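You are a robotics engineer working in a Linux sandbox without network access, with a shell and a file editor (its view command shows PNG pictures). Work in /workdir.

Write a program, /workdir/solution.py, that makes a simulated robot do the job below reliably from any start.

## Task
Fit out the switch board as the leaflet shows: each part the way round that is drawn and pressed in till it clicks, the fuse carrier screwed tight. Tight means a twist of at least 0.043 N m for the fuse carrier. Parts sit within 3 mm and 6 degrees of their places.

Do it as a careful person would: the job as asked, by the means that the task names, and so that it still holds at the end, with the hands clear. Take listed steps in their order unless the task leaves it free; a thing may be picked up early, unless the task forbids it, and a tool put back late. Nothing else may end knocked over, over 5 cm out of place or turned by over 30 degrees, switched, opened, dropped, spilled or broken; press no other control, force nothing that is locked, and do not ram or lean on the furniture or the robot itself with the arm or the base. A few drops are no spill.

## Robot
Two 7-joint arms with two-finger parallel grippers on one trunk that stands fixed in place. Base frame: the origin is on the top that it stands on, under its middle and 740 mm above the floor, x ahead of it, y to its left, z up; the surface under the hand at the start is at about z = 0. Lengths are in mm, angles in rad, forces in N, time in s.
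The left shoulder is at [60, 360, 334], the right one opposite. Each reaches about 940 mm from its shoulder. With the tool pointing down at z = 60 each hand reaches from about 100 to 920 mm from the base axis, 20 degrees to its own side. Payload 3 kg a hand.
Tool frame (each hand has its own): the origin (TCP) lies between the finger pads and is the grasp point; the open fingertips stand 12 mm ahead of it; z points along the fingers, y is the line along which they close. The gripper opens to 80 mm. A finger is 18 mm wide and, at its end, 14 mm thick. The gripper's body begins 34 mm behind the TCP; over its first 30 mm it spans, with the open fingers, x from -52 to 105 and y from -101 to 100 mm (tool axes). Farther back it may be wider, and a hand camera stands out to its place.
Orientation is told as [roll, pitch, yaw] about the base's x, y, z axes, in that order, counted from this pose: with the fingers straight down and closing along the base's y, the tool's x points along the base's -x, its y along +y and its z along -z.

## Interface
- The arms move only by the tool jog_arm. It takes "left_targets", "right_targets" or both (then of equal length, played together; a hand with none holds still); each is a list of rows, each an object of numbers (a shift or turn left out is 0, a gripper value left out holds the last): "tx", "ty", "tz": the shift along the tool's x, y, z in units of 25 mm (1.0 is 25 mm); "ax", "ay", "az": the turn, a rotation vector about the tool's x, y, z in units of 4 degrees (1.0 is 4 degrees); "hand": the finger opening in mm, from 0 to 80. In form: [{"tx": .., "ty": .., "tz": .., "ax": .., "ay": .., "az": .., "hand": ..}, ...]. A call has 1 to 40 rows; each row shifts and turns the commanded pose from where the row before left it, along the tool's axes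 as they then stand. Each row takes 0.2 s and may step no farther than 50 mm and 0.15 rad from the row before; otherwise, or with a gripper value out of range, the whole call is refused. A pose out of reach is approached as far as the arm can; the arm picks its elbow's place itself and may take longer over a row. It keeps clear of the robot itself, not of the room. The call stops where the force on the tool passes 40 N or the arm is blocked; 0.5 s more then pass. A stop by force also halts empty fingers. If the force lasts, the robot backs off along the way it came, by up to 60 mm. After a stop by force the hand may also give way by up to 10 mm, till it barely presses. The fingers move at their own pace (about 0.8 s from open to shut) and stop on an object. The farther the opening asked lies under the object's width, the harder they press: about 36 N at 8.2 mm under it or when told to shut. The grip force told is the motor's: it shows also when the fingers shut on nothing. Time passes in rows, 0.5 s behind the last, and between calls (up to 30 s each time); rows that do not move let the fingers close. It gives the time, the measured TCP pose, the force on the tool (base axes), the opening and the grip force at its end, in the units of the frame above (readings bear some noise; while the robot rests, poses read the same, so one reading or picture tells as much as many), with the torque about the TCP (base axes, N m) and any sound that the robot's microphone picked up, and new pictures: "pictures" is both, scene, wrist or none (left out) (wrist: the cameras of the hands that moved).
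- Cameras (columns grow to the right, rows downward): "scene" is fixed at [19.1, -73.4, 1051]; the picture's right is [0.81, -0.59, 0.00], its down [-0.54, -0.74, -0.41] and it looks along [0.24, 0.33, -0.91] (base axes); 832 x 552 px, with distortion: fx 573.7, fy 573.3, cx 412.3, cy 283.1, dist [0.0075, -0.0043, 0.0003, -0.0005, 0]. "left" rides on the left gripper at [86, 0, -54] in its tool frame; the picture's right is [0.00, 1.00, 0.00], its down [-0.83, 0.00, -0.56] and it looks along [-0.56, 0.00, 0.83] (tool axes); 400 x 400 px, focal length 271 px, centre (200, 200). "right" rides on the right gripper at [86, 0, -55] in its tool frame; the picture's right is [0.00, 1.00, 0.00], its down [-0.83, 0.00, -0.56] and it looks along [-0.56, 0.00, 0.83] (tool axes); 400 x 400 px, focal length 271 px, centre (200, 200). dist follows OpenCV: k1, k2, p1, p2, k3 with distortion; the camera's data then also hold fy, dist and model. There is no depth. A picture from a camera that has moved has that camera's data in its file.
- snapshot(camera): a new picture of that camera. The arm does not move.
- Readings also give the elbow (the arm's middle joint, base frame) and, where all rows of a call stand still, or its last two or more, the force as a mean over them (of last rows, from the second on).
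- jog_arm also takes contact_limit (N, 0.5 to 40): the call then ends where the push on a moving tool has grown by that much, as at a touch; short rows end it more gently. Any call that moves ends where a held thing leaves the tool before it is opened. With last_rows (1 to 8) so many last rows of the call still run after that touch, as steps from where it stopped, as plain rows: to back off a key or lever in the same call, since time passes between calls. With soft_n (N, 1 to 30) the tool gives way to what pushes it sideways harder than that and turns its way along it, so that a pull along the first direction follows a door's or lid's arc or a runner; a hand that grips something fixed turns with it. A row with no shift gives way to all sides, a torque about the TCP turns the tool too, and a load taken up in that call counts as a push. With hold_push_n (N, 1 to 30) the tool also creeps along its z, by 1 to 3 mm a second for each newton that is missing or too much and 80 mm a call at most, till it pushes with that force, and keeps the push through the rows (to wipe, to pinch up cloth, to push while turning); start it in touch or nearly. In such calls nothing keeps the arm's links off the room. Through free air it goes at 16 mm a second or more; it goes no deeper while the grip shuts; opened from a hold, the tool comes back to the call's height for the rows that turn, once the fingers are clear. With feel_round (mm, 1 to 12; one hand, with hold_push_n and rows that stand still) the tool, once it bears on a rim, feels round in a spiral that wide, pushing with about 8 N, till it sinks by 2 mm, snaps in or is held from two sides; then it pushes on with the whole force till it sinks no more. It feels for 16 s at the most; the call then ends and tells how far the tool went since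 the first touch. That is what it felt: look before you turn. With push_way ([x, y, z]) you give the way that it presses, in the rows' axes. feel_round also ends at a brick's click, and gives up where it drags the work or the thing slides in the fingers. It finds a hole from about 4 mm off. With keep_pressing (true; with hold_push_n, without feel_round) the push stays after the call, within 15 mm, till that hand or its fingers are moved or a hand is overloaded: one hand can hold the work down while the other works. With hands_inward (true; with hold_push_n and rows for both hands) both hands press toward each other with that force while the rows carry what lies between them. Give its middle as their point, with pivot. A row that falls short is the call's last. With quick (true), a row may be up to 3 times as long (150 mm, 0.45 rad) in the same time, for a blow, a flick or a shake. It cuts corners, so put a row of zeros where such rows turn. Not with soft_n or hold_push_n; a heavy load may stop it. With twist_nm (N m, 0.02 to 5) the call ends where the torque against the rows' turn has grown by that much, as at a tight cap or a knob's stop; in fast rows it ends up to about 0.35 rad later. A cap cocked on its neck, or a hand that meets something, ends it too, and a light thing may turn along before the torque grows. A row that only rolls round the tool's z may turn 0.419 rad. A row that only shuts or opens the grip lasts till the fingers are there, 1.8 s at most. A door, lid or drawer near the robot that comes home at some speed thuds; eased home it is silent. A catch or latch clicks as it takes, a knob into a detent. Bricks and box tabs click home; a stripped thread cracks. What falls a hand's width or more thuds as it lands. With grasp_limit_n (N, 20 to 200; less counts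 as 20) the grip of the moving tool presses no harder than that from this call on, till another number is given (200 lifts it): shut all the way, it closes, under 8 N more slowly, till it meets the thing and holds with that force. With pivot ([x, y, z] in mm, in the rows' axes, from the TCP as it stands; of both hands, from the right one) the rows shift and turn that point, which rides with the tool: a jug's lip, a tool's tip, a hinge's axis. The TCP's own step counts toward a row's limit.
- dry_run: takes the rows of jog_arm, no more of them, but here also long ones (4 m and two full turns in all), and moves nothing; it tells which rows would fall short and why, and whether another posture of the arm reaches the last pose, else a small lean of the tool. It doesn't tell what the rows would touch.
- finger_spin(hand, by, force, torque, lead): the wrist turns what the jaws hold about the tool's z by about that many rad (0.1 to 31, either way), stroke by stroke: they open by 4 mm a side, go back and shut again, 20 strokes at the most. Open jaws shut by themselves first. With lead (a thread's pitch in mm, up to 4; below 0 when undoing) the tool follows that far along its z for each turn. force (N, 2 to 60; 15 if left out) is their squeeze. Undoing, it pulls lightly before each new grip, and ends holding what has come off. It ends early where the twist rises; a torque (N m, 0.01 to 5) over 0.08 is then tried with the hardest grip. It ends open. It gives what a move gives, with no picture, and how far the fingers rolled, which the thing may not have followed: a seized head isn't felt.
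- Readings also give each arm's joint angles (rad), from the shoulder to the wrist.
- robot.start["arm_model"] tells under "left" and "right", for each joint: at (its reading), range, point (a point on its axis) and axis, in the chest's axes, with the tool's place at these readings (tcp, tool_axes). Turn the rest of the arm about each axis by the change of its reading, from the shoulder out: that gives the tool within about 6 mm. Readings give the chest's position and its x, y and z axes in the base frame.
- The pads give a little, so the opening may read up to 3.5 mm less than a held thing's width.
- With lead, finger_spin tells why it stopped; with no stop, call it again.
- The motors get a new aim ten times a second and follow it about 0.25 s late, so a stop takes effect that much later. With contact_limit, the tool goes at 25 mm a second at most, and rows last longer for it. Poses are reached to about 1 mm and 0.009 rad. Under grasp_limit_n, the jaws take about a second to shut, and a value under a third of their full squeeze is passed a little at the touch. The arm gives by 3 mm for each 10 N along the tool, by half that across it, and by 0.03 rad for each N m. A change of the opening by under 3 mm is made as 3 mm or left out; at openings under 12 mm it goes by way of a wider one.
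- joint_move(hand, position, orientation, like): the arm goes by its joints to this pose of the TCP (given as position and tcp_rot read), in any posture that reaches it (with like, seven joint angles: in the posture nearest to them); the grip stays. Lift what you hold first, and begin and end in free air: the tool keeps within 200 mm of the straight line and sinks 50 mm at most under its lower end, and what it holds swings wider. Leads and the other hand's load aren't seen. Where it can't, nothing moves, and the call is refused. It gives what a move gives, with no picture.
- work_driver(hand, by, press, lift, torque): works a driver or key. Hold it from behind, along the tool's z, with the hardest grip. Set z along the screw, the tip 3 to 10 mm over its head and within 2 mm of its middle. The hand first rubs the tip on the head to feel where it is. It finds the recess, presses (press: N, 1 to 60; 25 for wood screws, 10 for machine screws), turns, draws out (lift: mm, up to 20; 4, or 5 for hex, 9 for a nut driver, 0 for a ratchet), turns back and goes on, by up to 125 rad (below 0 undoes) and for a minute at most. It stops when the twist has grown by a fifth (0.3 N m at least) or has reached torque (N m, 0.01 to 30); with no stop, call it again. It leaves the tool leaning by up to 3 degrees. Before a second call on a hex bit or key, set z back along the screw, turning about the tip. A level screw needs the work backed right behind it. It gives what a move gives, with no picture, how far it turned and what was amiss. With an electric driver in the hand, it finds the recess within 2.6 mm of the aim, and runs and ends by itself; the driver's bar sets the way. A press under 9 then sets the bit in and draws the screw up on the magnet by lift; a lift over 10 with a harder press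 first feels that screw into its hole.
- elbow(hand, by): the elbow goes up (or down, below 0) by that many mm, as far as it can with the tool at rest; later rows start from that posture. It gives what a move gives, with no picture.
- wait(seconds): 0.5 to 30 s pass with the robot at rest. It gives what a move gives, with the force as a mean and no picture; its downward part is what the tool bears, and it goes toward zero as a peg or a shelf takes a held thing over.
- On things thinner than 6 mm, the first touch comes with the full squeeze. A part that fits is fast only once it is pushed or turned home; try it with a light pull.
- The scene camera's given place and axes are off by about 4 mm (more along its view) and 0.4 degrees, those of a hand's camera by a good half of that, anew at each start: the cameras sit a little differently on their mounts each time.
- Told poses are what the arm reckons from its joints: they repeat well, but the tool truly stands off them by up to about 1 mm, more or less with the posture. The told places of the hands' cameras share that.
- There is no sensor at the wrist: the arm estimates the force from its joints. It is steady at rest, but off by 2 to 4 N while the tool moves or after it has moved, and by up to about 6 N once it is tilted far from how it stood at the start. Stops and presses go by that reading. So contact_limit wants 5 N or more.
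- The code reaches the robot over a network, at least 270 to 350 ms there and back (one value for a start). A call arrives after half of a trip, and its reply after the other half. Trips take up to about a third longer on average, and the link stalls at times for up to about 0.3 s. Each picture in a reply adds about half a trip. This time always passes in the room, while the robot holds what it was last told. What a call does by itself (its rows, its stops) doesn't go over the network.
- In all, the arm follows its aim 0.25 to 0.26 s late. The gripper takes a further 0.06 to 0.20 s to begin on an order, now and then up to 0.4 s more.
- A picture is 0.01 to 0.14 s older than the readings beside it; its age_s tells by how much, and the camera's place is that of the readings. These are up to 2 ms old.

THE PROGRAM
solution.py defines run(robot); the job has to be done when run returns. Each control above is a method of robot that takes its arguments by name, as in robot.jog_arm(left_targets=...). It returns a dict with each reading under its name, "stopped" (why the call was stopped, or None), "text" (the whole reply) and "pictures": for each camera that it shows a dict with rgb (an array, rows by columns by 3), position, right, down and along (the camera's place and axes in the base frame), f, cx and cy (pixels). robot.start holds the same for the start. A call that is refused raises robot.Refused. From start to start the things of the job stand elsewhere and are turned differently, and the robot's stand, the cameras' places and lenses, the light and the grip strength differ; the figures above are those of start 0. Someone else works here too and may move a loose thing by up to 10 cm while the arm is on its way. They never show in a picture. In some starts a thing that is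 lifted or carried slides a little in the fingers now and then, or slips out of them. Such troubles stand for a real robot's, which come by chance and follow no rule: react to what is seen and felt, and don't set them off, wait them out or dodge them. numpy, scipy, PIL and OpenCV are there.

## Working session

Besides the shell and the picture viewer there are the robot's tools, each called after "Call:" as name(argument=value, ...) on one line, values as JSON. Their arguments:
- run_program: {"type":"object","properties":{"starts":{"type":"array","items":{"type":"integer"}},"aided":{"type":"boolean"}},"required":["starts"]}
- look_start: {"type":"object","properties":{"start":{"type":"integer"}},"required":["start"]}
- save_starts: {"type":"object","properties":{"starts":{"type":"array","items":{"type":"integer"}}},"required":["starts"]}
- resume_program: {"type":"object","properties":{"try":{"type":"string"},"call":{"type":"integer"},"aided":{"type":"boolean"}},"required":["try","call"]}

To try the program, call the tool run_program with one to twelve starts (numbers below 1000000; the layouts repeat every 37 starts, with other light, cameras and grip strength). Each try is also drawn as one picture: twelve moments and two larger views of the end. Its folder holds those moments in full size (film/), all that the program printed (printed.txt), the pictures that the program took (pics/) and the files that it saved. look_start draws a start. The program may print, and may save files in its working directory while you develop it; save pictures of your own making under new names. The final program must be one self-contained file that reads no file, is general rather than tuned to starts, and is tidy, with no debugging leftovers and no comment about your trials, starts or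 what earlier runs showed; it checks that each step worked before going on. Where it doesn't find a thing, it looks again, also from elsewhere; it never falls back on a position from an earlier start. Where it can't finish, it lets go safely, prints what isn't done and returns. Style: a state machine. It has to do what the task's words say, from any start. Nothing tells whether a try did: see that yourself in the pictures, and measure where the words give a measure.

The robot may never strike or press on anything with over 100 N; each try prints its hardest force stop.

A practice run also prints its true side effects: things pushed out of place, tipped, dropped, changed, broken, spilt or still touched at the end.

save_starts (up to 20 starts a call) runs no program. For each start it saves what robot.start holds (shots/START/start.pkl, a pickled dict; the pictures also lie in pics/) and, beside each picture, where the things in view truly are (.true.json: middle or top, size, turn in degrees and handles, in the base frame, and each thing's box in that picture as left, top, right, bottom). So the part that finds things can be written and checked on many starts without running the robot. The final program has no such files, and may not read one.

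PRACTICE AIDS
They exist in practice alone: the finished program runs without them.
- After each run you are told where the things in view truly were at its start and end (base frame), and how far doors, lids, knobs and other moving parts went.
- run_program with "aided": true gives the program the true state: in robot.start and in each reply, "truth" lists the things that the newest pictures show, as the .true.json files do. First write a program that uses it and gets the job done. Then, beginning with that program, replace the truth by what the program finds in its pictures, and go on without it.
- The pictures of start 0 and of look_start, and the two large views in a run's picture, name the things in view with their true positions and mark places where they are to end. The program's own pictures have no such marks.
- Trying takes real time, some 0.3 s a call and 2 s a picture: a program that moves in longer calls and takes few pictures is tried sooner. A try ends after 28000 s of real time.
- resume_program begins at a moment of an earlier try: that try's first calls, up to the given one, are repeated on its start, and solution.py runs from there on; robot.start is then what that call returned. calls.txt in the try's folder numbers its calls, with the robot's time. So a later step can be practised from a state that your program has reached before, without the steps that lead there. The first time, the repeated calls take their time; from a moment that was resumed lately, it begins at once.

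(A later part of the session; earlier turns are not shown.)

```bash
cd /workdir && wc -l src/*.py && cat src/50_job.py
```

```text
    76 src/00_head.py
   167 src/10_parts.py
   262 src/20_vision.py
   556 src/25_room.py
   149 src/30_arm.py
   393 src/35_motion.py
   403 src/40_plan.py
   411 src/50_job.py
  2417 total
# ----------------------------------------------------------------------------
# The job
# ----------------------------------------------------------------------------

State = enum.Enum("State", "RISE SURVEY CHOOSE FETCH HAND_OVER SET_DOWN INSERT PRESS SCREW VERIFY "
                           "RECOVER LOOK_AROUND FINISH END")

TOURS = {"right": [(360, -230, 0), (360, 0, 0), (240, -10, 180), (330, -200, 180)],
         "left": [(360, 210, 0), (360, 440, 0), (360, 670, 0), (330, 700, 180), (370, 480, 180), (350, 240, 180),
                  (240, 130, 180)]}
PUSH = 29.0
IN_SEAT = (1, 1, 2, 0.01, 0.01, 0.01)
PATIENCE, CHORES = 14, 14


class Job:
    """The state machine. Each state is a method that gives the next state."""

    def __init__(self, robot):
        readings = dict(robot.start)
        chest = frame(*readings["chest axes"], readings["chest position"])
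        arms = {name: Kinematics(readings["arm_model"][name], chest) for name in TOURS}
        self.room = Room([arm.shoulder for arm in arms.values()], readings["pictures"]["scene"]["position"])
        self.hands = [Hand(name, arm, robot, readings, self.room) for name, arm in arms.items()]
        for hand, partner in zip(self.hands, self.hands[::-1]):
            hand.partner = partner
        self.planner = Planner(self.room, self.hands)
        self.way = self.seat = self.purpose = self.worker = self.setback = self.rest = self.place = None
        self.setbacks = self.chores = self.surveys = 0
        self.put_in = self.caught = self.looked = False
        self.pushes, self.turned, self.overview = 0, 0.0, []

    def work(self):
        state = State.RISE
        while state is not State.END:
            try:
                state = getattr(self, state.name.lower())()
            except Exception as error:
                print(f"{state.name}: {error}")
                self.setbacks += 1
                self.setback = error if isinstance(error, Setback) else Setback(error)
                state = State.END if state is State.FINISH else State.RECOVER

    @property
    def step(self):
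        return self.room.steps[0]

    @property
    def holder(self):
        return next((hand for hand in self.hands if hand.load is not None), None)

    @property
    def held(self):
        """The parts that are neither loose nor fitted."""
        return [hand.load for hand in self.hands if hand.load is not None] + self.room.steps[:1] * self.put_in

    def go(self, hand, posture, pose):
        """Takes a hand to a pose, with the other arm out of its way."""
        self.worker = hand
        hand.partner.park()
        hand.travel(posture, pose)

    # Finding things

    def rise(self):
        for hand in self.hands:
            hand.slide(raised(hand.pose, 100), 40)
        return State.SURVEY

    def survey(self):
        views = []
        for hand in self.hands:
            own = []
            for x, y, heading in TOURS[hand.name]:
                poses = np.array([shift(x + dx, y, 245 + dz) @ turn(Z, (heading + 50 * self.surveys + yaw) * DEG) @ DOWN
                                  for dx, dz in ((0, 0), (-40, 0), (40, 0), (0, 50)) for yaw in (0, -25, 25)])
                costs, postures = hand.reach(poses[:, None], hand.balls(), wanted=20)
                best = (costs + np.arange(len(poses)) / 4).argmin()
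                own += self.look_from(costs[best], hand, postures[best], poses[best])
            if hand.bench is None:
                calibrate(hand, own)
            views += own
        untouched = self.way is None
        if untouched:
            views, self.overview = self.overview + views, self.overview or views
        self.room.find_big_parts(views, self.held)
        if untouched:
            self.room.chart_furniture(views)
        if self.setbacks > 6:
            self.room.things = [thing for thing in self.room.things if thing.sure or thing.kind in BIG_PARTS]
        others = self.room.find_small_parts(views, self.held)
        if untouched:
            self.room.clutter = others
        self.surveys += 1
        return State.CHOOSE

    def look_around(self):
        views, place = [], self.place * (1, 1, 0)
        for yaw in (0, 120, 240):
            side = turn(Z, (yaw + 50 * self.setbacks) * DEG)[:3, 0]
            views += self.look_from(*self.planner.viewpoint(place, side))
        if views:
            self.room.find_big_parts(views, self.held, place)
            self.room.find_small_parts(views, self.held, place)
        self.looked = True
        return State.CHOOSE

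    def look_from(self, cost, hand, posture, pose):
        """The picture from a pose, in a list that is empty if there is no way there."""
        try:
            if np.isfinite(cost):
                self.go(hand, posture, pose)
                return [hand.behind_load(hand.look())]
        except Setback as setback:
            if setback.place is not None:
                raise
        return []

    # Deciding

    def choose(self):
        room = self.room
        if not room.steps:
            return State.FINISH
        if room.base not in room.things + self.held:
            raise Missing("the back box is not in sight")
        if self.holder:
            return self.purpose
        if self.put_in:
            return State.VERIFY
        parts = [thing for thing in room.things if thing.kind == self.step.kind]
        lost = room.fallen & set(room.missing([])) if self.setbacks < 4 else ()
        if lost or not parts:
            raise Missing(f"no {min(lost, default=self.step.kind)} is in sight")
        early = room.done < 2 and self.chores < CHORES - 5
        self.way = self.planner.rescue() or early and self.planner.preparation() or self.planner.next_way(parts)
        if not self.way or self.chores > CHORES:
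            raise Setback(f"neither hand can bring the {self.step.kind} to its seat", parts[0].middle)
        return State.FETCH

    # Handling

    def fetch(self):
        _, thing, hand, grip, width, posture, purpose, _, _ = self.way
        kind, planned = thing.kind, thing.pose @ inv(grip)
        self.go(hand, posture, approach(planned)[0])
        hand.set_fingers(min(width + SPARE, OPEN))
        hand.snags.append(posture)
        for distance in (HOVER / 3, 0.0):
            view = self.room.past_screens(hand.look(), thing)
            hidden = thing.kind in SMALL_PARTS and view.shows(apply(thing.pose, thing.shape.bulk)).mean() < 0.3
            if not (hidden or thing.follow([view], 0.42 if distance else 0.3) or self.looked and not distance):
                raise Setback(f"the {kind} is not where it was", thing.middle)
            facing = thing.pose[2, 2] > 0.9 and thing.pose[:3, 2] @ unit(view.eye - thing.middle) > 0.6
            if facing and not hidden and not thing.askew:
                self.room.read_face(thing, view)
            goal = thing.pose @ inv(grip)
            if thing.kind != kind or gap(goal, planned) > 6 or norm(twist(goal, planned)[3:]) > 0.15:
                hand.snags.pop()
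                hand.slide(approach(planned)[0])
                return State.CHOOSE
            hand.ease(goal @ shift(z=-distance), f"the {kind}")
        hand.close_on(thing, width, width / 2 if purpose is State.SET_DOWN else 4.0)
        hand.snags.pop()
        self.room.things.remove(thing)
        self.rest = rests_for(thing)[0] if self.way.goal is None else self.way.goal
        self.purpose, self.looked = purpose, False
        thing.askew = kind in SMALL_PARTS and (thing.askew or abs(self.rest[2, 2] - thing.pose[2, 2]) > 0.2)
        hand.slide(approach(goal)[0])
        hand.check_load()
        return State.CHOOSE

    def hand_over(self):
        giver, taker, thing = self.holder, self.holder.partner, self.holder.load
        taking, width = taking_grip(thing.kind, giver.grip)
        cost, giving, posture, pose = self.planner.meeting(giver, giver.grip, taking)
        if not np.isfinite(cost):
            self.purpose = State.SET_DOWN
            raise Setback("the hands have no room to meet")
        self.go(giver, giving, pose @ inv(giver.grip))
        giver.measure_grip(giver.look())
        thing.pose = giver.pose @ giver.grip
        self.worker = taker
        taker.set_fingers(min(width + 18, OPEN))
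        taker.travel(posture, approach(thing.pose @ inv(taking))[0])
        for distance in (HOVER / 3, 0.0):
            giver.check_load()
            thing.pose, _ = fit(thing.shape, thing.pose, [taker.look()], (2, 1, 2, 0.01, 0.06, 0.01), giver.pose,
                                backdrop=None)
            taker.ease(thing.pose @ inv(taking) @ shift(z=-distance), f"the {thing.kind}")
        taker.close_on(thing, width)
        giver.let_go(22)
        giver.withdraw(HOVER)
        taker.check_load()
        taker.measure_grip(taker.look())
        self.rest = np.eye(4)
        fits = abs(taker.grip[1, 1]) > 0.9 or thing.kind == "fuse carrier"
        self.purpose = State.INSERT if fits and thing.kind == self.step.kind else State.SET_DOWN
        return State.CHOOSE

    def set_down(self):
        hand, thing = self.holder, self.holder.load
        poses, later = self.planner.destinations(thing, self.rest, self.way.spare)
        costs, postures = self.planner.grasp_costs(hand, thing, poses, [hand.grip] * len(poses), hand.opening)
        if not np.isfinite(costs + later).any():
            self.way = self.way._replace(spare=())
            raise Setback(f"there is no room to set the {thing.kind} down")
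        best = (costs + later).argmin()
        self.go(hand, postures[best], approach(poses[best] @ inv(hand.grip))[0])
        goal = poses[best] @ inv(hand.grip)
        if thing.kind in SMALL_PARTS and hand.measure_grip(hand.look()):
            goal = raised(goal, -apply(goal @ hand.grip, thing.shape.corners)[:, 2].min())
        hand.feel_to(goal @ shift(z=-3), 4.0)
        hand.check_load()
        doubt = 18 if thing.askew else 6
        if gap(hand.pose, goal) > doubt + 3:
            raise Setback(f"something lies where the {thing.kind} was to go", poses[best][:3, 3])
        hand.lower(doubt)
        hand.let_go()
        thing.pose = rested(thing.shape, poses[best], thing.middle)
        hand.withdraw(HOVER)
        self.chores += 1
        if thing.askew:
            self.room.fallen.add(thing.kind)
            self.place = thing.middle
            return State.LOOK_AROUND
        self.room.things.append(thing)
        return State.CHOOSE

    # Fitting

    def aim(self, height):
        """The tool's pose that holds the part this high over its seat."""
        return self.room.base.pose @ self.seat @ shift(z=height) @ inv(self.worker.grip)

    def height(self):
        return twist(self.aim(0) @ self.worker.grip, self.worker.pose @ self.worker.grip)[2]

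    def insert(self):
        hand, step, base = self.holder, self.step, self.room.base
        cost, posture, self.seat = self.planner.seating(hand, step, hand.grip)
        if not np.isfinite(cost):
            return State.SET_DOWN
        self.worker = hand
        planned = self.aim(HOVER)
        self.go(hand, posture, planned)
        hand.snags.append(posture)
        for height in (step.depth + 15, step.depth + 2):
            view = hand.look()
            if not hand.measure_grip(view) or step.kind in MODULES and not hand.load.sure:
                self.purpose = State.SET_DOWN
                raise Setback(f"the {step.kind} sits badly in the fingers")
            hidden = step.kind == "grid plate" and (self.looked or gap(view.tool, planned) > 20)
            if not (hidden or base.follow([hand.behind_load(view)], 0.33 if self.looked else 0.42)):
                raise Setback("the board is not where it was", base.middle)
            if hand.load.kind != step.kind or norm(twist(self.aim(HOVER), planned)[3:]) > 0.5:
                self.purpose = State.INSERT if hand.load.kind == step.kind else State.SET_DOWN
                hand.snags.pop()
                hand.slide(planned)
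                return State.CHOOSE
            hand.ease(self.aim(height), "the seat")
        hand.snags.pop()
        hand.settle(self.aim(height))
        hand.sounds = ""
        self.enter(hand, step)
        if step.kind != "fuse carrier":
            hand.press(PUSH)
        part = hand.let_go(8)
        self.put_in, self.pushes, self.turned = True, 0, 0.0
        if step.kind == "fuse carrier":
            return State.SCREW
        if step.kind == "grid plate":
            base.kind, base.shape, self.seat = "board", board([step]), step.seats[0]
            base.pose = rested(base.shape, turn(Z, np.arctan2(part.pose[1, 0], part.pose[0, 0])), part.middle)
        hand.withdraw(HOVER)
        self.caught = hand.snapped
        return State.VERIFY

    def enter(self, hand, step):
        """Lowers the part into its seat, feeling round for the opening if it stands on the rim."""
        entered = 5.0 if step.kind == "fuse carrier" else step.depth - 4.5
        hand.slide(self.aim(0), 3.0, contact_limit=TOUCH + 1)
        if self.height() > entered:
            hand.press(10, steps=int((self.height() - entered) / 3) + 3)
        if self.height() > entered:
            hand.jog([{}] * 3, hold_push_n=10.0, feel_round=3.5)
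        hand.check_load()
        if self.height() > entered:
            hand.withdraw(HOVER - self.height())
            self.purpose = State.SET_DOWN if self.setbacks % 3 == 2 else State.INSERT
            puzzling = self.setbacks % 3 == 1 or not self.room.done
            raise Setback(f"the {step.kind} did not enter its seat", self.room.base.middle if puzzling else None)

    def press(self):
        """Pushes a part home with the fingertips."""
        hand, kind = self.worker, self.step.kind
        top = SHAPES[kind].bulk[:, 2].max() if kind in SMALL_PARTS else 0.0
        aside = -12.0 if "switch" in kind else 0.0
        goal = hand.upright(apply(self.room.base.pose @ self.seat, (0, aside, top + FINGERTIP)))
        hand.set_fingers(14 if kind == "fan regulator" else 0)
        hand.ease(raised(goal, self.step.depth + 4), f"the {kind}")
        hand.sounds = ""
        hand.slide(raised(goal, -3), 3.0, contact_limit=TOUCH)
        hand.press(PUSH + 3)
        self.pushes += 1
        flush = hand.pose[2, 3] < goal[2, 3] + 1 and self.room.base.pose[2, 3] < 2.5
        hand.withdraw(HOVER)
        self.caught = hand.snapped or flush and self.pushes > 2
        return State.VERIFY

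    def screw(self):
        """Turns the carrier down its thread till it meets the twist twice running."""
        hand = self.worker
        hand.set_fingers(CAP + 9)
        hand.ease(hand.upright(apply(self.room.base.pose @ self.seat, (0, 0, 18))), "the fuse carrier")
        rises = 0
        for _ in range(5):
            angle, risen = hand.spin(7.0)
            self.turned, rises = self.turned + angle, rises + 1 if risen else 0
            if rises == 2 or not angle + risen:
                break
        self.caught = rises == 2 and self.turned > np.pi
        if rises and not self.caught:
            hand.spin(-self.turned - 1)
            self.turned = 0.0
        hand.set_fingers(CAP + 12)
        hand.withdraw(HOVER)
        return State.VERIFY

    def hover(self):
        """Brings an empty hand over the seat, unless one is there."""
        above = raised(self.room.base.pose @ self.seat, HOVER)
        if gap(self.worker.pose @ shift(z=FINGERTIP), above) > 30:
            options = [(hand, grip, *self.planner.seating(hand, self.step, grip))
                       for hand in self.hands for grip in front_grips(self.step.kind)[0]]
            hand, grip, cost, posture, seat = min(options, key=lambda option: option[2])
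            if not np.isfinite(cost):
                raise Setback(f"neither hand reaches the {self.step.kind} in its seat")
            self.go(hand, posture, raised(self.room.base.pose @ seat, HOVER) @ inv(grip))
        return self.worker

    def verify(self):
        """A part is fitted once it has clicked or is tight, and a picture shows it in its seat."""
        room, kind, hand = self.room, self.step.kind, self.hover()
        view = hand.look()
        if not room.base.follow([view], 0.45):
            if kind == "grid plate" and not self.caught:
                self.take_back()
            raise Setback("the board is not where it was", room.base.middle)
        seat = room.base.pose @ self.seat
        guesses = [raised(seat, height) for height in (0, 4, 8)]
        _, support = best_fit(SHAPES[kind], guesses, [view], IN_SEAT, seat, backdrop=None)
        if not self.caught:
            if support < 0.4 or self.pushes > 2:
                self.take_back()
                raise Setback(f"the {kind} is not in its seat", seat[:3, 3])
            self.setbacks += 1
            return State.FINISH if self.setbacks > PATIENCE else State.SCREW if kind == "fuse carrier" else State.PRESS
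        if support < 0.2:
            raise Setback(f"the {kind} does not show in its seat", seat[:3, 3])
        if kind == "grid plate":
            room.base.pose = arrow_way(seat, [view]) @ shift(z=-DECK)
        room.done += 1
        room.base.shape = board(STEPS[:room.done])
        self.put_in = self.caught = False
        self.setbacks = self.chores = 0
        return State.CHOOSE

    # Trouble

    def take_back(self):
        """Counts the part that was put in as loose again, to be looked for and lifted off."""
        base = self.room.base
        self.put_in = False
        if self.step.kind == "grid plate":
            base.kind, base.shape = "back box", SHAPES["back box"]
            base.pose = rested(base.shape, base.pose, base.middle)
        self.room.fallen.add(self.step.kind)

    def recover(self):
        if self.setbacks > PATIENCE:
            return State.FINISH
        hand = self.worker
        if hand is not None:
            _, free, lowest = hand.headroom(hand.joints[None])
            if free[0] < 10 or lowest[0] < 45:
                hand.withdraw(50)
        if isinstance(self.setback, Missing) or self.setbacks % 5 == 0 and not self.holder:
            return State.SURVEY
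        self.place = self.setback.place
        return State.CHOOSE if self.place is None else State.LOOK_AROUND

    def finish(self):
        for step in self.room.steps:
            print(f"Not done: the {step.kind} is not fitted.")
        if self.holder:
            hand = self.holder
            try:
                self.set_down()
            except Setback:
                hand.lower(hand.pose[2, 3])
                hand.set_fingers(min(hand.opening + 10, OPEN))
                hand.load = None
                hand.withdraw(HOVER)
        for hand in self.hands:
            hand.park()
        return State.END


def run(robot):
    Job(robot).work()
```

```bash
cd /workdir && cat src/40_plan.py
```

```text
# ----------------------------------------------------------------------------
# The leaflet's steps, and the grips that serve them
# ----------------------------------------------------------------------------

class Step:
    """One part and its seat, in the frame of the box."""

    def __init__(self, kind, column=0.0, row=0.0, height=0.0, depth=BODY, turns=1):
        self.kind, self.depth = kind, depth
        self.seats = [shift(column * PITCH, row * ROW, DECK + height) @ turn(Z, 2 * np.pi * k / turns)
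                      for k in range(turns)]


STEPS = [Step("grid plate", depth=RIM, turns=2),
         *[Step("white switch", column, 1) for column in (-2.5, -1.5, -0.5, 0.5)],
         Step("fan regulator", 2, 1),
         Step("socket", -2, -1),
         Step("red switch", -0.5, -1),
         Step("pilot lamp", 0.5, -1, turns=2),
         Step("fuse holder", 1.5, -1),
         Step("charging port", 2.5, -1, turns=2),
         Step("fuse carrier", 1.5, -1, height=FLANGE + 1.5, depth=21.5, turns=12),
         Step("knob", 2, 1, height=FLANGE + 1, depth=10.0, turns=12)]


def board(steps):
    """The shape of the box with the parts of these steps on it."""
    solids = list(SHAPES["back box"].solids)
    for step in steps:
        hidden = -PLATE_THICK if step.kind == "grid plate" else 0
        solids += [(apply(step.seats[0], points), paint) for points, paint in SHAPES[step.kind].solids
                   if points[:, 2].max() > hidden]
    return Shape(solids, spacing=3.0)


class Way(collections.namedtuple("Way", "cost thing hand grip width posture purpose goal spare",
                                 defaults=[None] * 7 + [()])):
    """How a thing is to be taken, what is done with it next, where it may go and what space it must leave free."""

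    def __lt__(self, other):
        return self.cost < other.cost

    def __bool__(self):
        return bool(np.isfinite(self.cost))


NO_WAY = Way(np.inf)
DEAD_END = 30.0
HOVER = 70.0
SPARE = 14.0
CAP, KNOB = 16.0, 27.0
BAR = 2 * ROW - SLOT
TILTS = (0, -8, 8, -16, 16, -24, 24, -31, 33, 43, 53)
EDGE_GRIPS = [(0.33, 18, -35), (0.4, 18, -35), (-0.33, 11, 55), (0.47, 18, -35), (-0.33, 7, 58)]  # offset, depth, tilt
MEETINGS = [shift(x, y, z) for z in (130, 180) for x in (420, 380, 340) for y in (0, -70, 90)]


def front_grips(kind):
    """The part's poses in the tool frame with which it can be fitted, and its width there."""
    if kind == "grid plate":
        return [inv(shift(s * PITCH / 2, 0, -1.5) @ turn(Z, yaw) @ DOWN) for s in (-1, 1) for yaw in (0, np.pi)], BAR
    if kind == "knob":
        return [inv(shift(z=14) @ turn(Z, yaw * DEG) @ DOWN) for yaw in range(0, 360, 30)], KNOB
    if kind == "fuse carrier":
        return [inv(shift(z=18) @ turn(Z, yaw * DEG) @ DOWN) for yaw in range(0, 360, 30)], CAP
    return [inv(shift(z=12.5) @ turn(Z, yaw) @ DOWN) for yaw in (0, np.pi)], FLANGE_LENGTH


def extent(shape, axis):
    return abs(axis) @ (shape.high - shape.low)


def from_above(point, closing, tilt=0.0, tips=2.0):
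    """The tool's pose that closes along a level line over a point, with its fingertips at a given height."""
    closing = unit(closing * (1, 1, 0))
    height = tips + FINGERTIP * np.cos(tilt) + 9 * abs(np.sin(tilt))
    return frame(np.cross(closing, -Z), closing, -Z, (*point[:2], height)) @ turn(Y, tilt)


def side_grip(kind, pose):
    """For a part that lies on its side: the grip that leaves its face to the other hand, and its width there.

    The pads reach well past the top and the end of a module's body, so that no edge of theirs meets one of its own.
    """
    closing = np.cross(Z, pose[:3, 2])
    if kind == "fuse carrier":
        return inv(from_above(apply(pose, (0, 0, -3)), closing)) @ pose, CAP
    across = abs(closing @ pose[:3, 0]) > 0.7
    width = extent(SHAPES[kind], X) - 3 if across else BODY_LENGTH
    point = apply(pose, (0, 0, -15))
    return inv(from_above(point, closing, tips=point[2] - 4.5)) @ pose, width


def taking_grip(kind, side):
    """The front grip with which the other hand takes a part out of a side grip, and its width there."""
    toward = unit(inv(side)[:3, 2] * (1, 1, 0))
    if kind != "fuse carrier":
        toward = np.round(toward)
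    grips, width = front_grips(kind)
    grip = inv(frame(toward, np.cross(-Z, toward), -Z, inv(grips[0])[:3, 3]))
    return grip, width if kind == "fuse carrier" else extent(SHAPES[kind], grip[1, :3])


def heading(thing):
    """The bearing of a module's most level axis, or of a round part's own."""
    axis = abs(thing.pose[2, :3]).argmin() if thing.kind in MODULES else 2
    return np.arctan2(thing.pose[1, axis], thing.pose[0, axis])


def slant(thing, closing):
    """The angle by which fingers that close along a line meet a small part's faces askew."""
    cosines = np.minimum(abs(closing @ thing.pose[:3, :3]), 1)
    return np.arccos(cosines.max() if thing.kind in MODULES else max(cosines[2], min(norm(cosines[:2]), 1)))


def carrying_grips(thing, done):
    """(doubt, grip, width) for carrying a thing to another place, the least doubtful first."""
    if thing.kind == "board" and done > 3:
        return [(0, grip @ inv(STEPS[3].seats[0]), FLANGE_LENGTH) for grip in front_grips(STEPS[3].kind)[0]]
    if thing.kind in ("grid plate", "board"):
        return [(0, grip @ shift(z=-DECK * (thing.kind == "board")), BAR) for grip in front_grips("grid plate")[0]]
    if thing.kind == "back box":
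        return [(0, inv(turn(Z, k * np.pi / 2) @ shift((PLATE_SIZE[k % 2] - WALL) / 2, 0, BOX_HEIGHT - 8)
                        @ turn(Z, yaw * DEG) @ DOWN), WALL) for k in range(4) for yaw in (-90, 90)]
    pose, grips = thing.pose, []
    bulk, corners = apply(pose, thing.shape.bulk), apply(pose, thing.shape.corners)
    usual = list(itertools.product((0, -0.25, 0.25), (18, 11, 7)[:2 + thing.askew], TILTS, [0]))
    last_resorts = [(*grip, DEAD_END + 0.6 * rank) for rank, grip in enumerate(EDGE_GRIPS)]
    for yaw in range(0, 360, 5):
        closing, beside = turn(Z, heading(thing) + yaw * DEG)[:3, :2].T
        span, breadth = corners @ closing, bulk @ beside
        skew = np.interp(slant(thing, closing) / DEG, (7, 15, 45), (0, 2.5, 3))
        for offset, depth, tilt, doubt in last_resorts if yaw % 15 else usual + last_resorts:
            point = (closing * (span.min() + np.ptp(span) / 2)
                     + beside * (breadth.min() + np.ptp(breadth) * (0.5 + offset)))
            tool = from_above(point, closing, tilt * DEG, max(bulk[:, 2].max() - depth, 2))
            doubt += skew + abs(tilt) / 50 + 2 * abs(offset) + (18 - depth) / 12
            grips.append((doubt, inv(tool) @ pose, 4 * np.ceil(np.ptp(span) / 4)))
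    return sorted(grips, key=lambda grip: grip[0])


def wrong_way_up(kind, pose):
    return pose[2, 2] < (0.9 if kind == "knob" else -0.5)


def rests_for(thing):
    """How a thing may be laid down: as it lies or, if it lies the wrong way up, tipped so far that it topples on."""
    pose = thing.pose
    if thing.kind in BIG_PARTS:
        return [np.eye(4)]
    tipped = [turn(turn(Z, heading(thing) + yaw * DEG)[:3, 0], 70 * DEG) @ pose for yaw in range(0, 360, 90)]
    return [pose] + [rest for rest in tipped if wrong_way_up(thing.kind, pose) and rest[2, 2] > pose[2, 2] + 0.4]


def approach(tool):
    """The short path to a grasp or a seat."""
    return [tool @ shift(z=-HOVER), tool @ shift(z=-HOVER / 3), tool]


class Planner:
    """Weighs which thing is taken next, by which hand and how, and where it goes."""

    def __init__(self, room, hands):
        self.room, self.hands = room, hands

    def grasp_costs(self, hand, thing, poses, grips, width):
        """Costs and postures for taking a thing from poses, or leaving it there; more where the camera can't see it."""
        paths = np.reshape([approach(pose @ inv(grip)) for pose, grip in zip(poses, grips)], (-1, 3, 4, 4))
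        costs, postures = hand.reach(paths, hand_balls(min(width + SPARE, OPEN)), ignore=[thing])
        if thing.kind in SMALL_PARTS and len(paths):
            middles = np.array([apply(pose, thing.shape.middle) for pose in poses])
            costs += 0.7 * self.room.base.obstacle().hides(middles[:, None], (paths[:, :2] @ CAMERA)[..., :3, 3]).sum(1)
        return costs, postures

    def seating(self, hand, step, grip):
        """Cost, posture and seat for fitting a part that is held so."""
        balls = np.vstack([hand_balls(54), load_balls(SHAPES[step.kind], grip)])
        paths = [approach(self.room.base.pose @ seat @ inv(grip)) for seat in step.seats]
        costs, postures = hand.reach(paths, balls, self.room.things)
        costs[1:] += 0.5 * (len(step.seats) == 2 and step.kind != "grid plate")
        return costs.min(), postures[costs.argmin()], step.seats[costs.argmin()]

    def meeting(self, giver, side, taking):
        """Cost, postures and the part's pose for a handover, both hands leaning to their own sides."""
        lean = turn(Z, -giver.side * np.pi / 2) @ DOWN @ turn(Y, -45 * DEG) @ side
        poses = [place @ lean for place in MEETINGS]
        given, giving = giver.reach([[pose @ inv(side), pose @ inv(side) @ shift(z=-HOVER)] for pose in poses],
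                                    hand_balls(OPEN), wanted=25)
        taken, postures = giver.partner.reach([approach(pose @ inv(taking)) for pose in poses],
                                              hand_balls(OPEN), wanted=25)
        costs = given + taken + [pose[2, 3] / 200 + sum(
            thing.obstacle().distance(pose[:3, 3] * (1, 1, 0) + 30 * Z) < 50
            for thing in self.room.things if thing.kind in BIG_PARTS) for pose in poses]
        best = costs.argmin()
        return costs[best], giving[best], postures[best], poses[best]

    def direct(self, step, thing, poses):
        """For each pose of a part, the best way to its seat."""
        best = [NO_WAY] * len(poses)
        if wrong_way_up(thing.kind, poses[0]) or thing.askew and thing.kind in SMALL_PARTS:
            return best
        for hand in self.hands:
            if poses[0][2, 2] > 0.9:
                (grips, width), purpose = front_grips(thing.kind), State.INSERT
                ways = [(grip, self.seating(hand, step, grip)[0]) for grip in grips]
            else:
                (grip, width), purpose = side_grip(thing.kind, poses[0]), State.HAND_OVER
                taking, _ = taking_grip(thing.kind, grip)
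                ways = [(grip, min(self.seating(hand.partner, step, taking)[0], 4.0)
                         + (4 if abs(taking[1, 1]) < 0.9 and thing.kind != "fuse carrier" else 0))]
            for grip, later in ways:
                if np.isfinite(later):
                    costs, postures = self.grasp_costs(hand, thing, poses, [grip] * len(poses), width)
                    best = [min(old, Way(cost + later, thing, hand, grip, width, posture, purpose))
                            for old, cost, posture in zip(best, costs, postures)]
        return best

    def pickups(self, thing, rest=None):
        """The best ways to lift a thing from where it lies, if asked so that it can be laid down another way."""
        ways, grips, balls = [], carrying_grips(thing, self.room.done), hand_balls(OPEN)
        if rest is not None and thing.kind in SMALL_PARTS:
            tools = rested(thing.shape, rest, (0, 0)) @ inv([grip for _, grip, _ in grips])
            grips = list(itertools.compress(grips, clearance(placed(tools, balls), balls[:, 3], []) > 0))
        for start in range(0, len(grips), 130):
            if ways and min(ways).cost < grips[start][0] + 0.6:
                break
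            some = sorted(grips[start:start + 130], key=lambda grip: grip[2])
            for width, group in itertools.groupby(some, key=lambda grip: grip[2]):
                doubts, alike, _ = zip(*group)
                for hand in self.hands:
                    costs, postures = self.grasp_costs(hand, thing, [thing.pose] * len(alike), alike, width)
                    ways += [Way(cost, thing, hand, grip, width, posture, State.SET_DOWN)
                             for cost, grip, posture in zip(costs + doubts, alike, postures) if np.isfinite(cost)]
        return sorted(ways)[:6]

    def free_poses(self, thing, rest, obstacles):
        """Poses on the bench with the most room round them, those between the arms first."""
        cell = 10
        xs, ys = np.arange(100, 620, cell), np.arange(-340, self.room.edge, cell)
        points = np.stack(np.broadcast_arrays(xs[:, None], ys, 10.0), -1)
        room = np.float32(np.min([obstacle.distance(points) for obstacle in obstacles], 0))
        points = points[(points[..., 0] > 190) & (points[..., 0] < 520)]
        poses = []
        for yaw in range(0, 360, 45 if thing.kind in BIG_PARTS else 30):
            pose = rested(thing.shape, turn(Z, yaw * DEG) @ rest, (0, 0))
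            outline = points[:, None] + apply(pose, load_balls(thing.shape, np.eye(4))[:, :3])
            free = sample(room, (outline[..., 1::-1] - (ys[0], xs[0])) / cell).min(1) - 14
            merit = np.where(free > 4, np.minimum(free, 60) - 0.08 * norm(points - (370, 40, 10)), -np.inf)
            for _ in range(6):
                if np.isfinite(merit.max()):
                    place = points[merit.argmax()]
                    poses.append(shift(*place[:2]) @ pose)
                    merit[norm(points - place) < 60] = -np.inf
        return poses

    def plate_costs(self):
        """For each hand, how awkward it is to take the plate: where it lies, or where the other hand can put it."""
        plate = next((thing for thing in self.room.things if thing.kind == "grid plate"), None)
        if plate is None:
            return np.zeros(len(self.hands))
        grips = front_grips(plate.kind)[0]
        places = [plate.pose, *self.free_poses(plate, plate.pose, self.room.obstacles([plate]))]
        poses = np.repeat(places, len(grips), 0)
        costs = np.array([self.grasp_costs(hand, plate, poses, itertools.cycle(grips), BAR)[0] for hand in self.hands])
        costs = costs.reshape(len(self.hands), -1, len(grips)).min(2)
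        return np.minimum(np.minimum(costs[:, 0], 1 + costs.max(0).min()), 8) / 2

    def board_costs(self, poses):
        """How awkward the work is with the box at each of these poses, also if it gets shifted a little."""
        poses = np.array(poses)
        costs = self.seat_costs(poses)
        for offset in 8 * np.array([X, -X, Y, -Y]):
            left = costs < 4
            if left.any():
                costs[left] = np.clip(self.seat_costs(shift(*offset) @ poses[left]), costs[left], 4)
        return costs

    def seat_costs(self, poses):
        """How awkward the seats are to reach and the carrier to turn, with the box at each of these poses."""
        balls, spin = hand_balls(CAP + 8), np.array(STEPS[-2].seats) @ inv(front_grips("fuse carrier")[0][0])
        free = clearance(placed(poses[:, None] @ spin, balls), balls[:, 3], self.room.leaflets).min(1)
        worst = np.where(free > 8, 0.0, np.inf)
        for step in self.room.steps:
            grips, left = front_grips(step.kind)[0][:4], np.isfinite(worst)
            paths = [approach(raised(pose, 5) @ step.seats[0] @ inv(grip)) for pose in poses[left] for grip in grips]
            costs = np.array([hand.reach(paths, hand_balls(54), self.room.things)[0] for hand in self.hands])
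            if step.kind == "grid plate":
                costs += self.plate_costs()[:, None]
            worst[left] = np.maximum(worst[left], costs.min(0).reshape(-1, len(grips)).min(1))
        return worst

    def loose_parts(self):
        return [thing for thing in self.room.things if thing.kind in SMALL_PARTS and thing.kind != "fuse stand"]

    def in_the_way(self, pose):
        """The loose parts that lie where the box would stand at this pose."""
        site = Obstacle.between(SHAPES["back box"].low, SHAPES["back box"].high, pose=pose)
        return [part for part in self.loose_parts() if site.distance(part.obstacle().corners()).min() < 8]

    def destinations(self, thing, rest, spare):
        """Poses at which a thing may be left, and what each costs from there on; a lifted box keeps to its goal."""
        room = self.room
        poses = self.free_poses(thing, rest, room.obstacles([thing]) + list(spare))
        if thing is room.base:
            if thing in room.things:
                poses += self.free_poses(thing, rest, room.obstacles([thing] + self.loose_parts()) + list(spare))
            elif not self.in_the_way(rest):
                poses.append(rest)
            extra = [0.7 * len(self.in_the_way(pose)) - 2 * (pose is rest) for pose in poses]
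            return poses, self.board_costs(poses) + extra if poses else []
        if wrong_way_up(thing.kind, rest) or thing.askew:
            return poses, np.full(len(poses), 14 - 10 * max(rest[2, 2], -0.95) * wrong_way_up(thing.kind, rest))
        step = next(step for step in room.steps if step.kind == thing.kind)
        return poses, np.minimum([way.cost for way in self.direct(step, thing, poses)], DEAD_END) if poses else []

    def detour(self, thing, spare=()):
        """The best way to carry a thing to a better place, or to turn it over."""
        ways = [NO_WAY]
        for rest in rests_for(thing):
            starts = self.pickups(thing, rest)
            poses, later = self.destinations(thing, rest, spare) if starts else ([], [])
            for way in starts if poses else []:
                costs = self.grasp_costs(way.hand, thing, poses, [way.grip] * len(poses), way.width)[0] + later
                ways.append(way._replace(cost=way.cost + 1 + costs.min(), goal=poses[costs.argmin()], spare=spare))
        return min(ways)

    def rescue(self):
        """The way to lay a thing on the bench that has fallen on something else; the plate is fitted from there."""
        return min([self.detour(thing) for thing in self.room.things if thing.askew and thing.kind != "grid plate"],
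                   default=NO_WAY)

    def move_board(self):
        """The way to carry the board to a better place, or first a part that lies there."""
        way = self.detour(self.room.base)
        if not way:
            return self.make_room(self.room.base)
        spare = [Obstacle.between((-100, -90, 0), (100, 90, 60), 10, way.goal)]
        return min([self.detour(part, spare) for part in self.in_the_way(way.goal)], default=way)

    def make_room(self, thing):
        """The way to carry off a neighbour that keeps the hands from a thing, the culprit first if there is one."""
        room, spare = self.room, [Obstacle(shift(*thing.middle), (0, 0, 0), 150)]
        fixed = [thing] + [other for other in room.things if other.kind == "fuse stand"] + [room.base] * (room.done > 1)
        distances = {other: thing.obstacle().distance(other.obstacle().corners()).min() + 200 * (other is room.base)
                     for other in room.things if other not in fixed and other.obstacle().distance(thing.middle) < 160}
        near = sorted(distances, key=distances.get)
        for other in itertools.chain((other for other in near if self.frees(thing, [other])), near):
            way = self.detour(other, spare)
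            if way:
                return way
        return NO_WAY

    def frees(self, thing, others, base=None):
        """Whether a thing can be lifted well once others are gone, if given with another shape on the box."""
        things, shape = self.room.things, self.room.base.shape
        self.room.things, self.room.base.shape = [each for each in things if each not in others], base or shape
        ways = self.pickups(thing)
        self.room.things, self.room.base.shape = things, shape
        return bool(ways) and ways[0].cost < (4 if base is None else 3)

    def preparation(self):
        """While the board is bare: the way to move it if it stands badly, or a part that it would shut in."""
        room, finished = self.room, board(STEPS[:-2])
        if self.board_costs([room.base.pose])[0] > max(3, 2 + self.plate_costs().min()):
            return self.move_board()
        loose = [thing for thing in room.things if thing is not room.base and thing.kind != "fuse stand"]
        for thing in self.loose_parts():
            if room.base.obstacle().distance(thing.middle) < 170 and not self.frees(thing, loose, finished):
                way = self.detour(thing)
                way = way if way.cost < 7 else self.make_room(thing) or way
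                if way:
                    return way
        return NO_WAY

    def next_way(self, parts):
        """The best way to bring one of these parts nearer to its seat."""
        step = self.room.steps[0]
        grips = front_grips(step.kind)[0]
        if np.isinf([self.seating(hand, step, grip)[0] for hand in self.hands for grip in grips]).all():
            return self.move_board()
        way = min(self.direct(step, thing, [thing.pose])[0] for thing in parts)
        if way.cost > 3.5:
            way = min(way, *[self.detour(thing) for thing in parts])
        return way if way.cost < DEAD_END else min(self.make_room(thing) for thing in parts) or way

    def viewpoint(self, place, side):
        """Cost, hand, posture and pose for a free look at a place, if possible from a given side."""
        poses = np.array([shift(*place) @ turn(Z, yaw * DEG) @ DOWN @ turn(Y, tilt * DEG) @ shift(z=-distance)
                          for distance in (190, 240) for tilt in (0, -20) for yaw in range(0, 360, 30)])
        eyes = (poses @ CAMERA)[:, :3, 3]
        extra = norm(eyes - place) / 95
        extra += [5 * any(screen.hides(place[None], eye)[0] for screen in self.room.screens()
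                          if screen.distance(place) > 0) for eye in eyes]
        extra -= 3 * unit(eyes - place) @ side
        options = []
        for hand in self.hands:
            costs, postures = hand.reach(poses[:, None], hand.balls(), wanted=25)
            hindered = hand.load.kind in BIG_PARTS if hand.load else hand.partner.load is not None
            costs += extra + 0.3 * abs(postures - hand.joints).max(1) + (0, 20 if hand.load else 10)[hindered]
            options.append((costs.min(), hand, postures[costs.argmin()], poses[costs.argmin()]))
        return min(options, key=lambda option: option[0])
```

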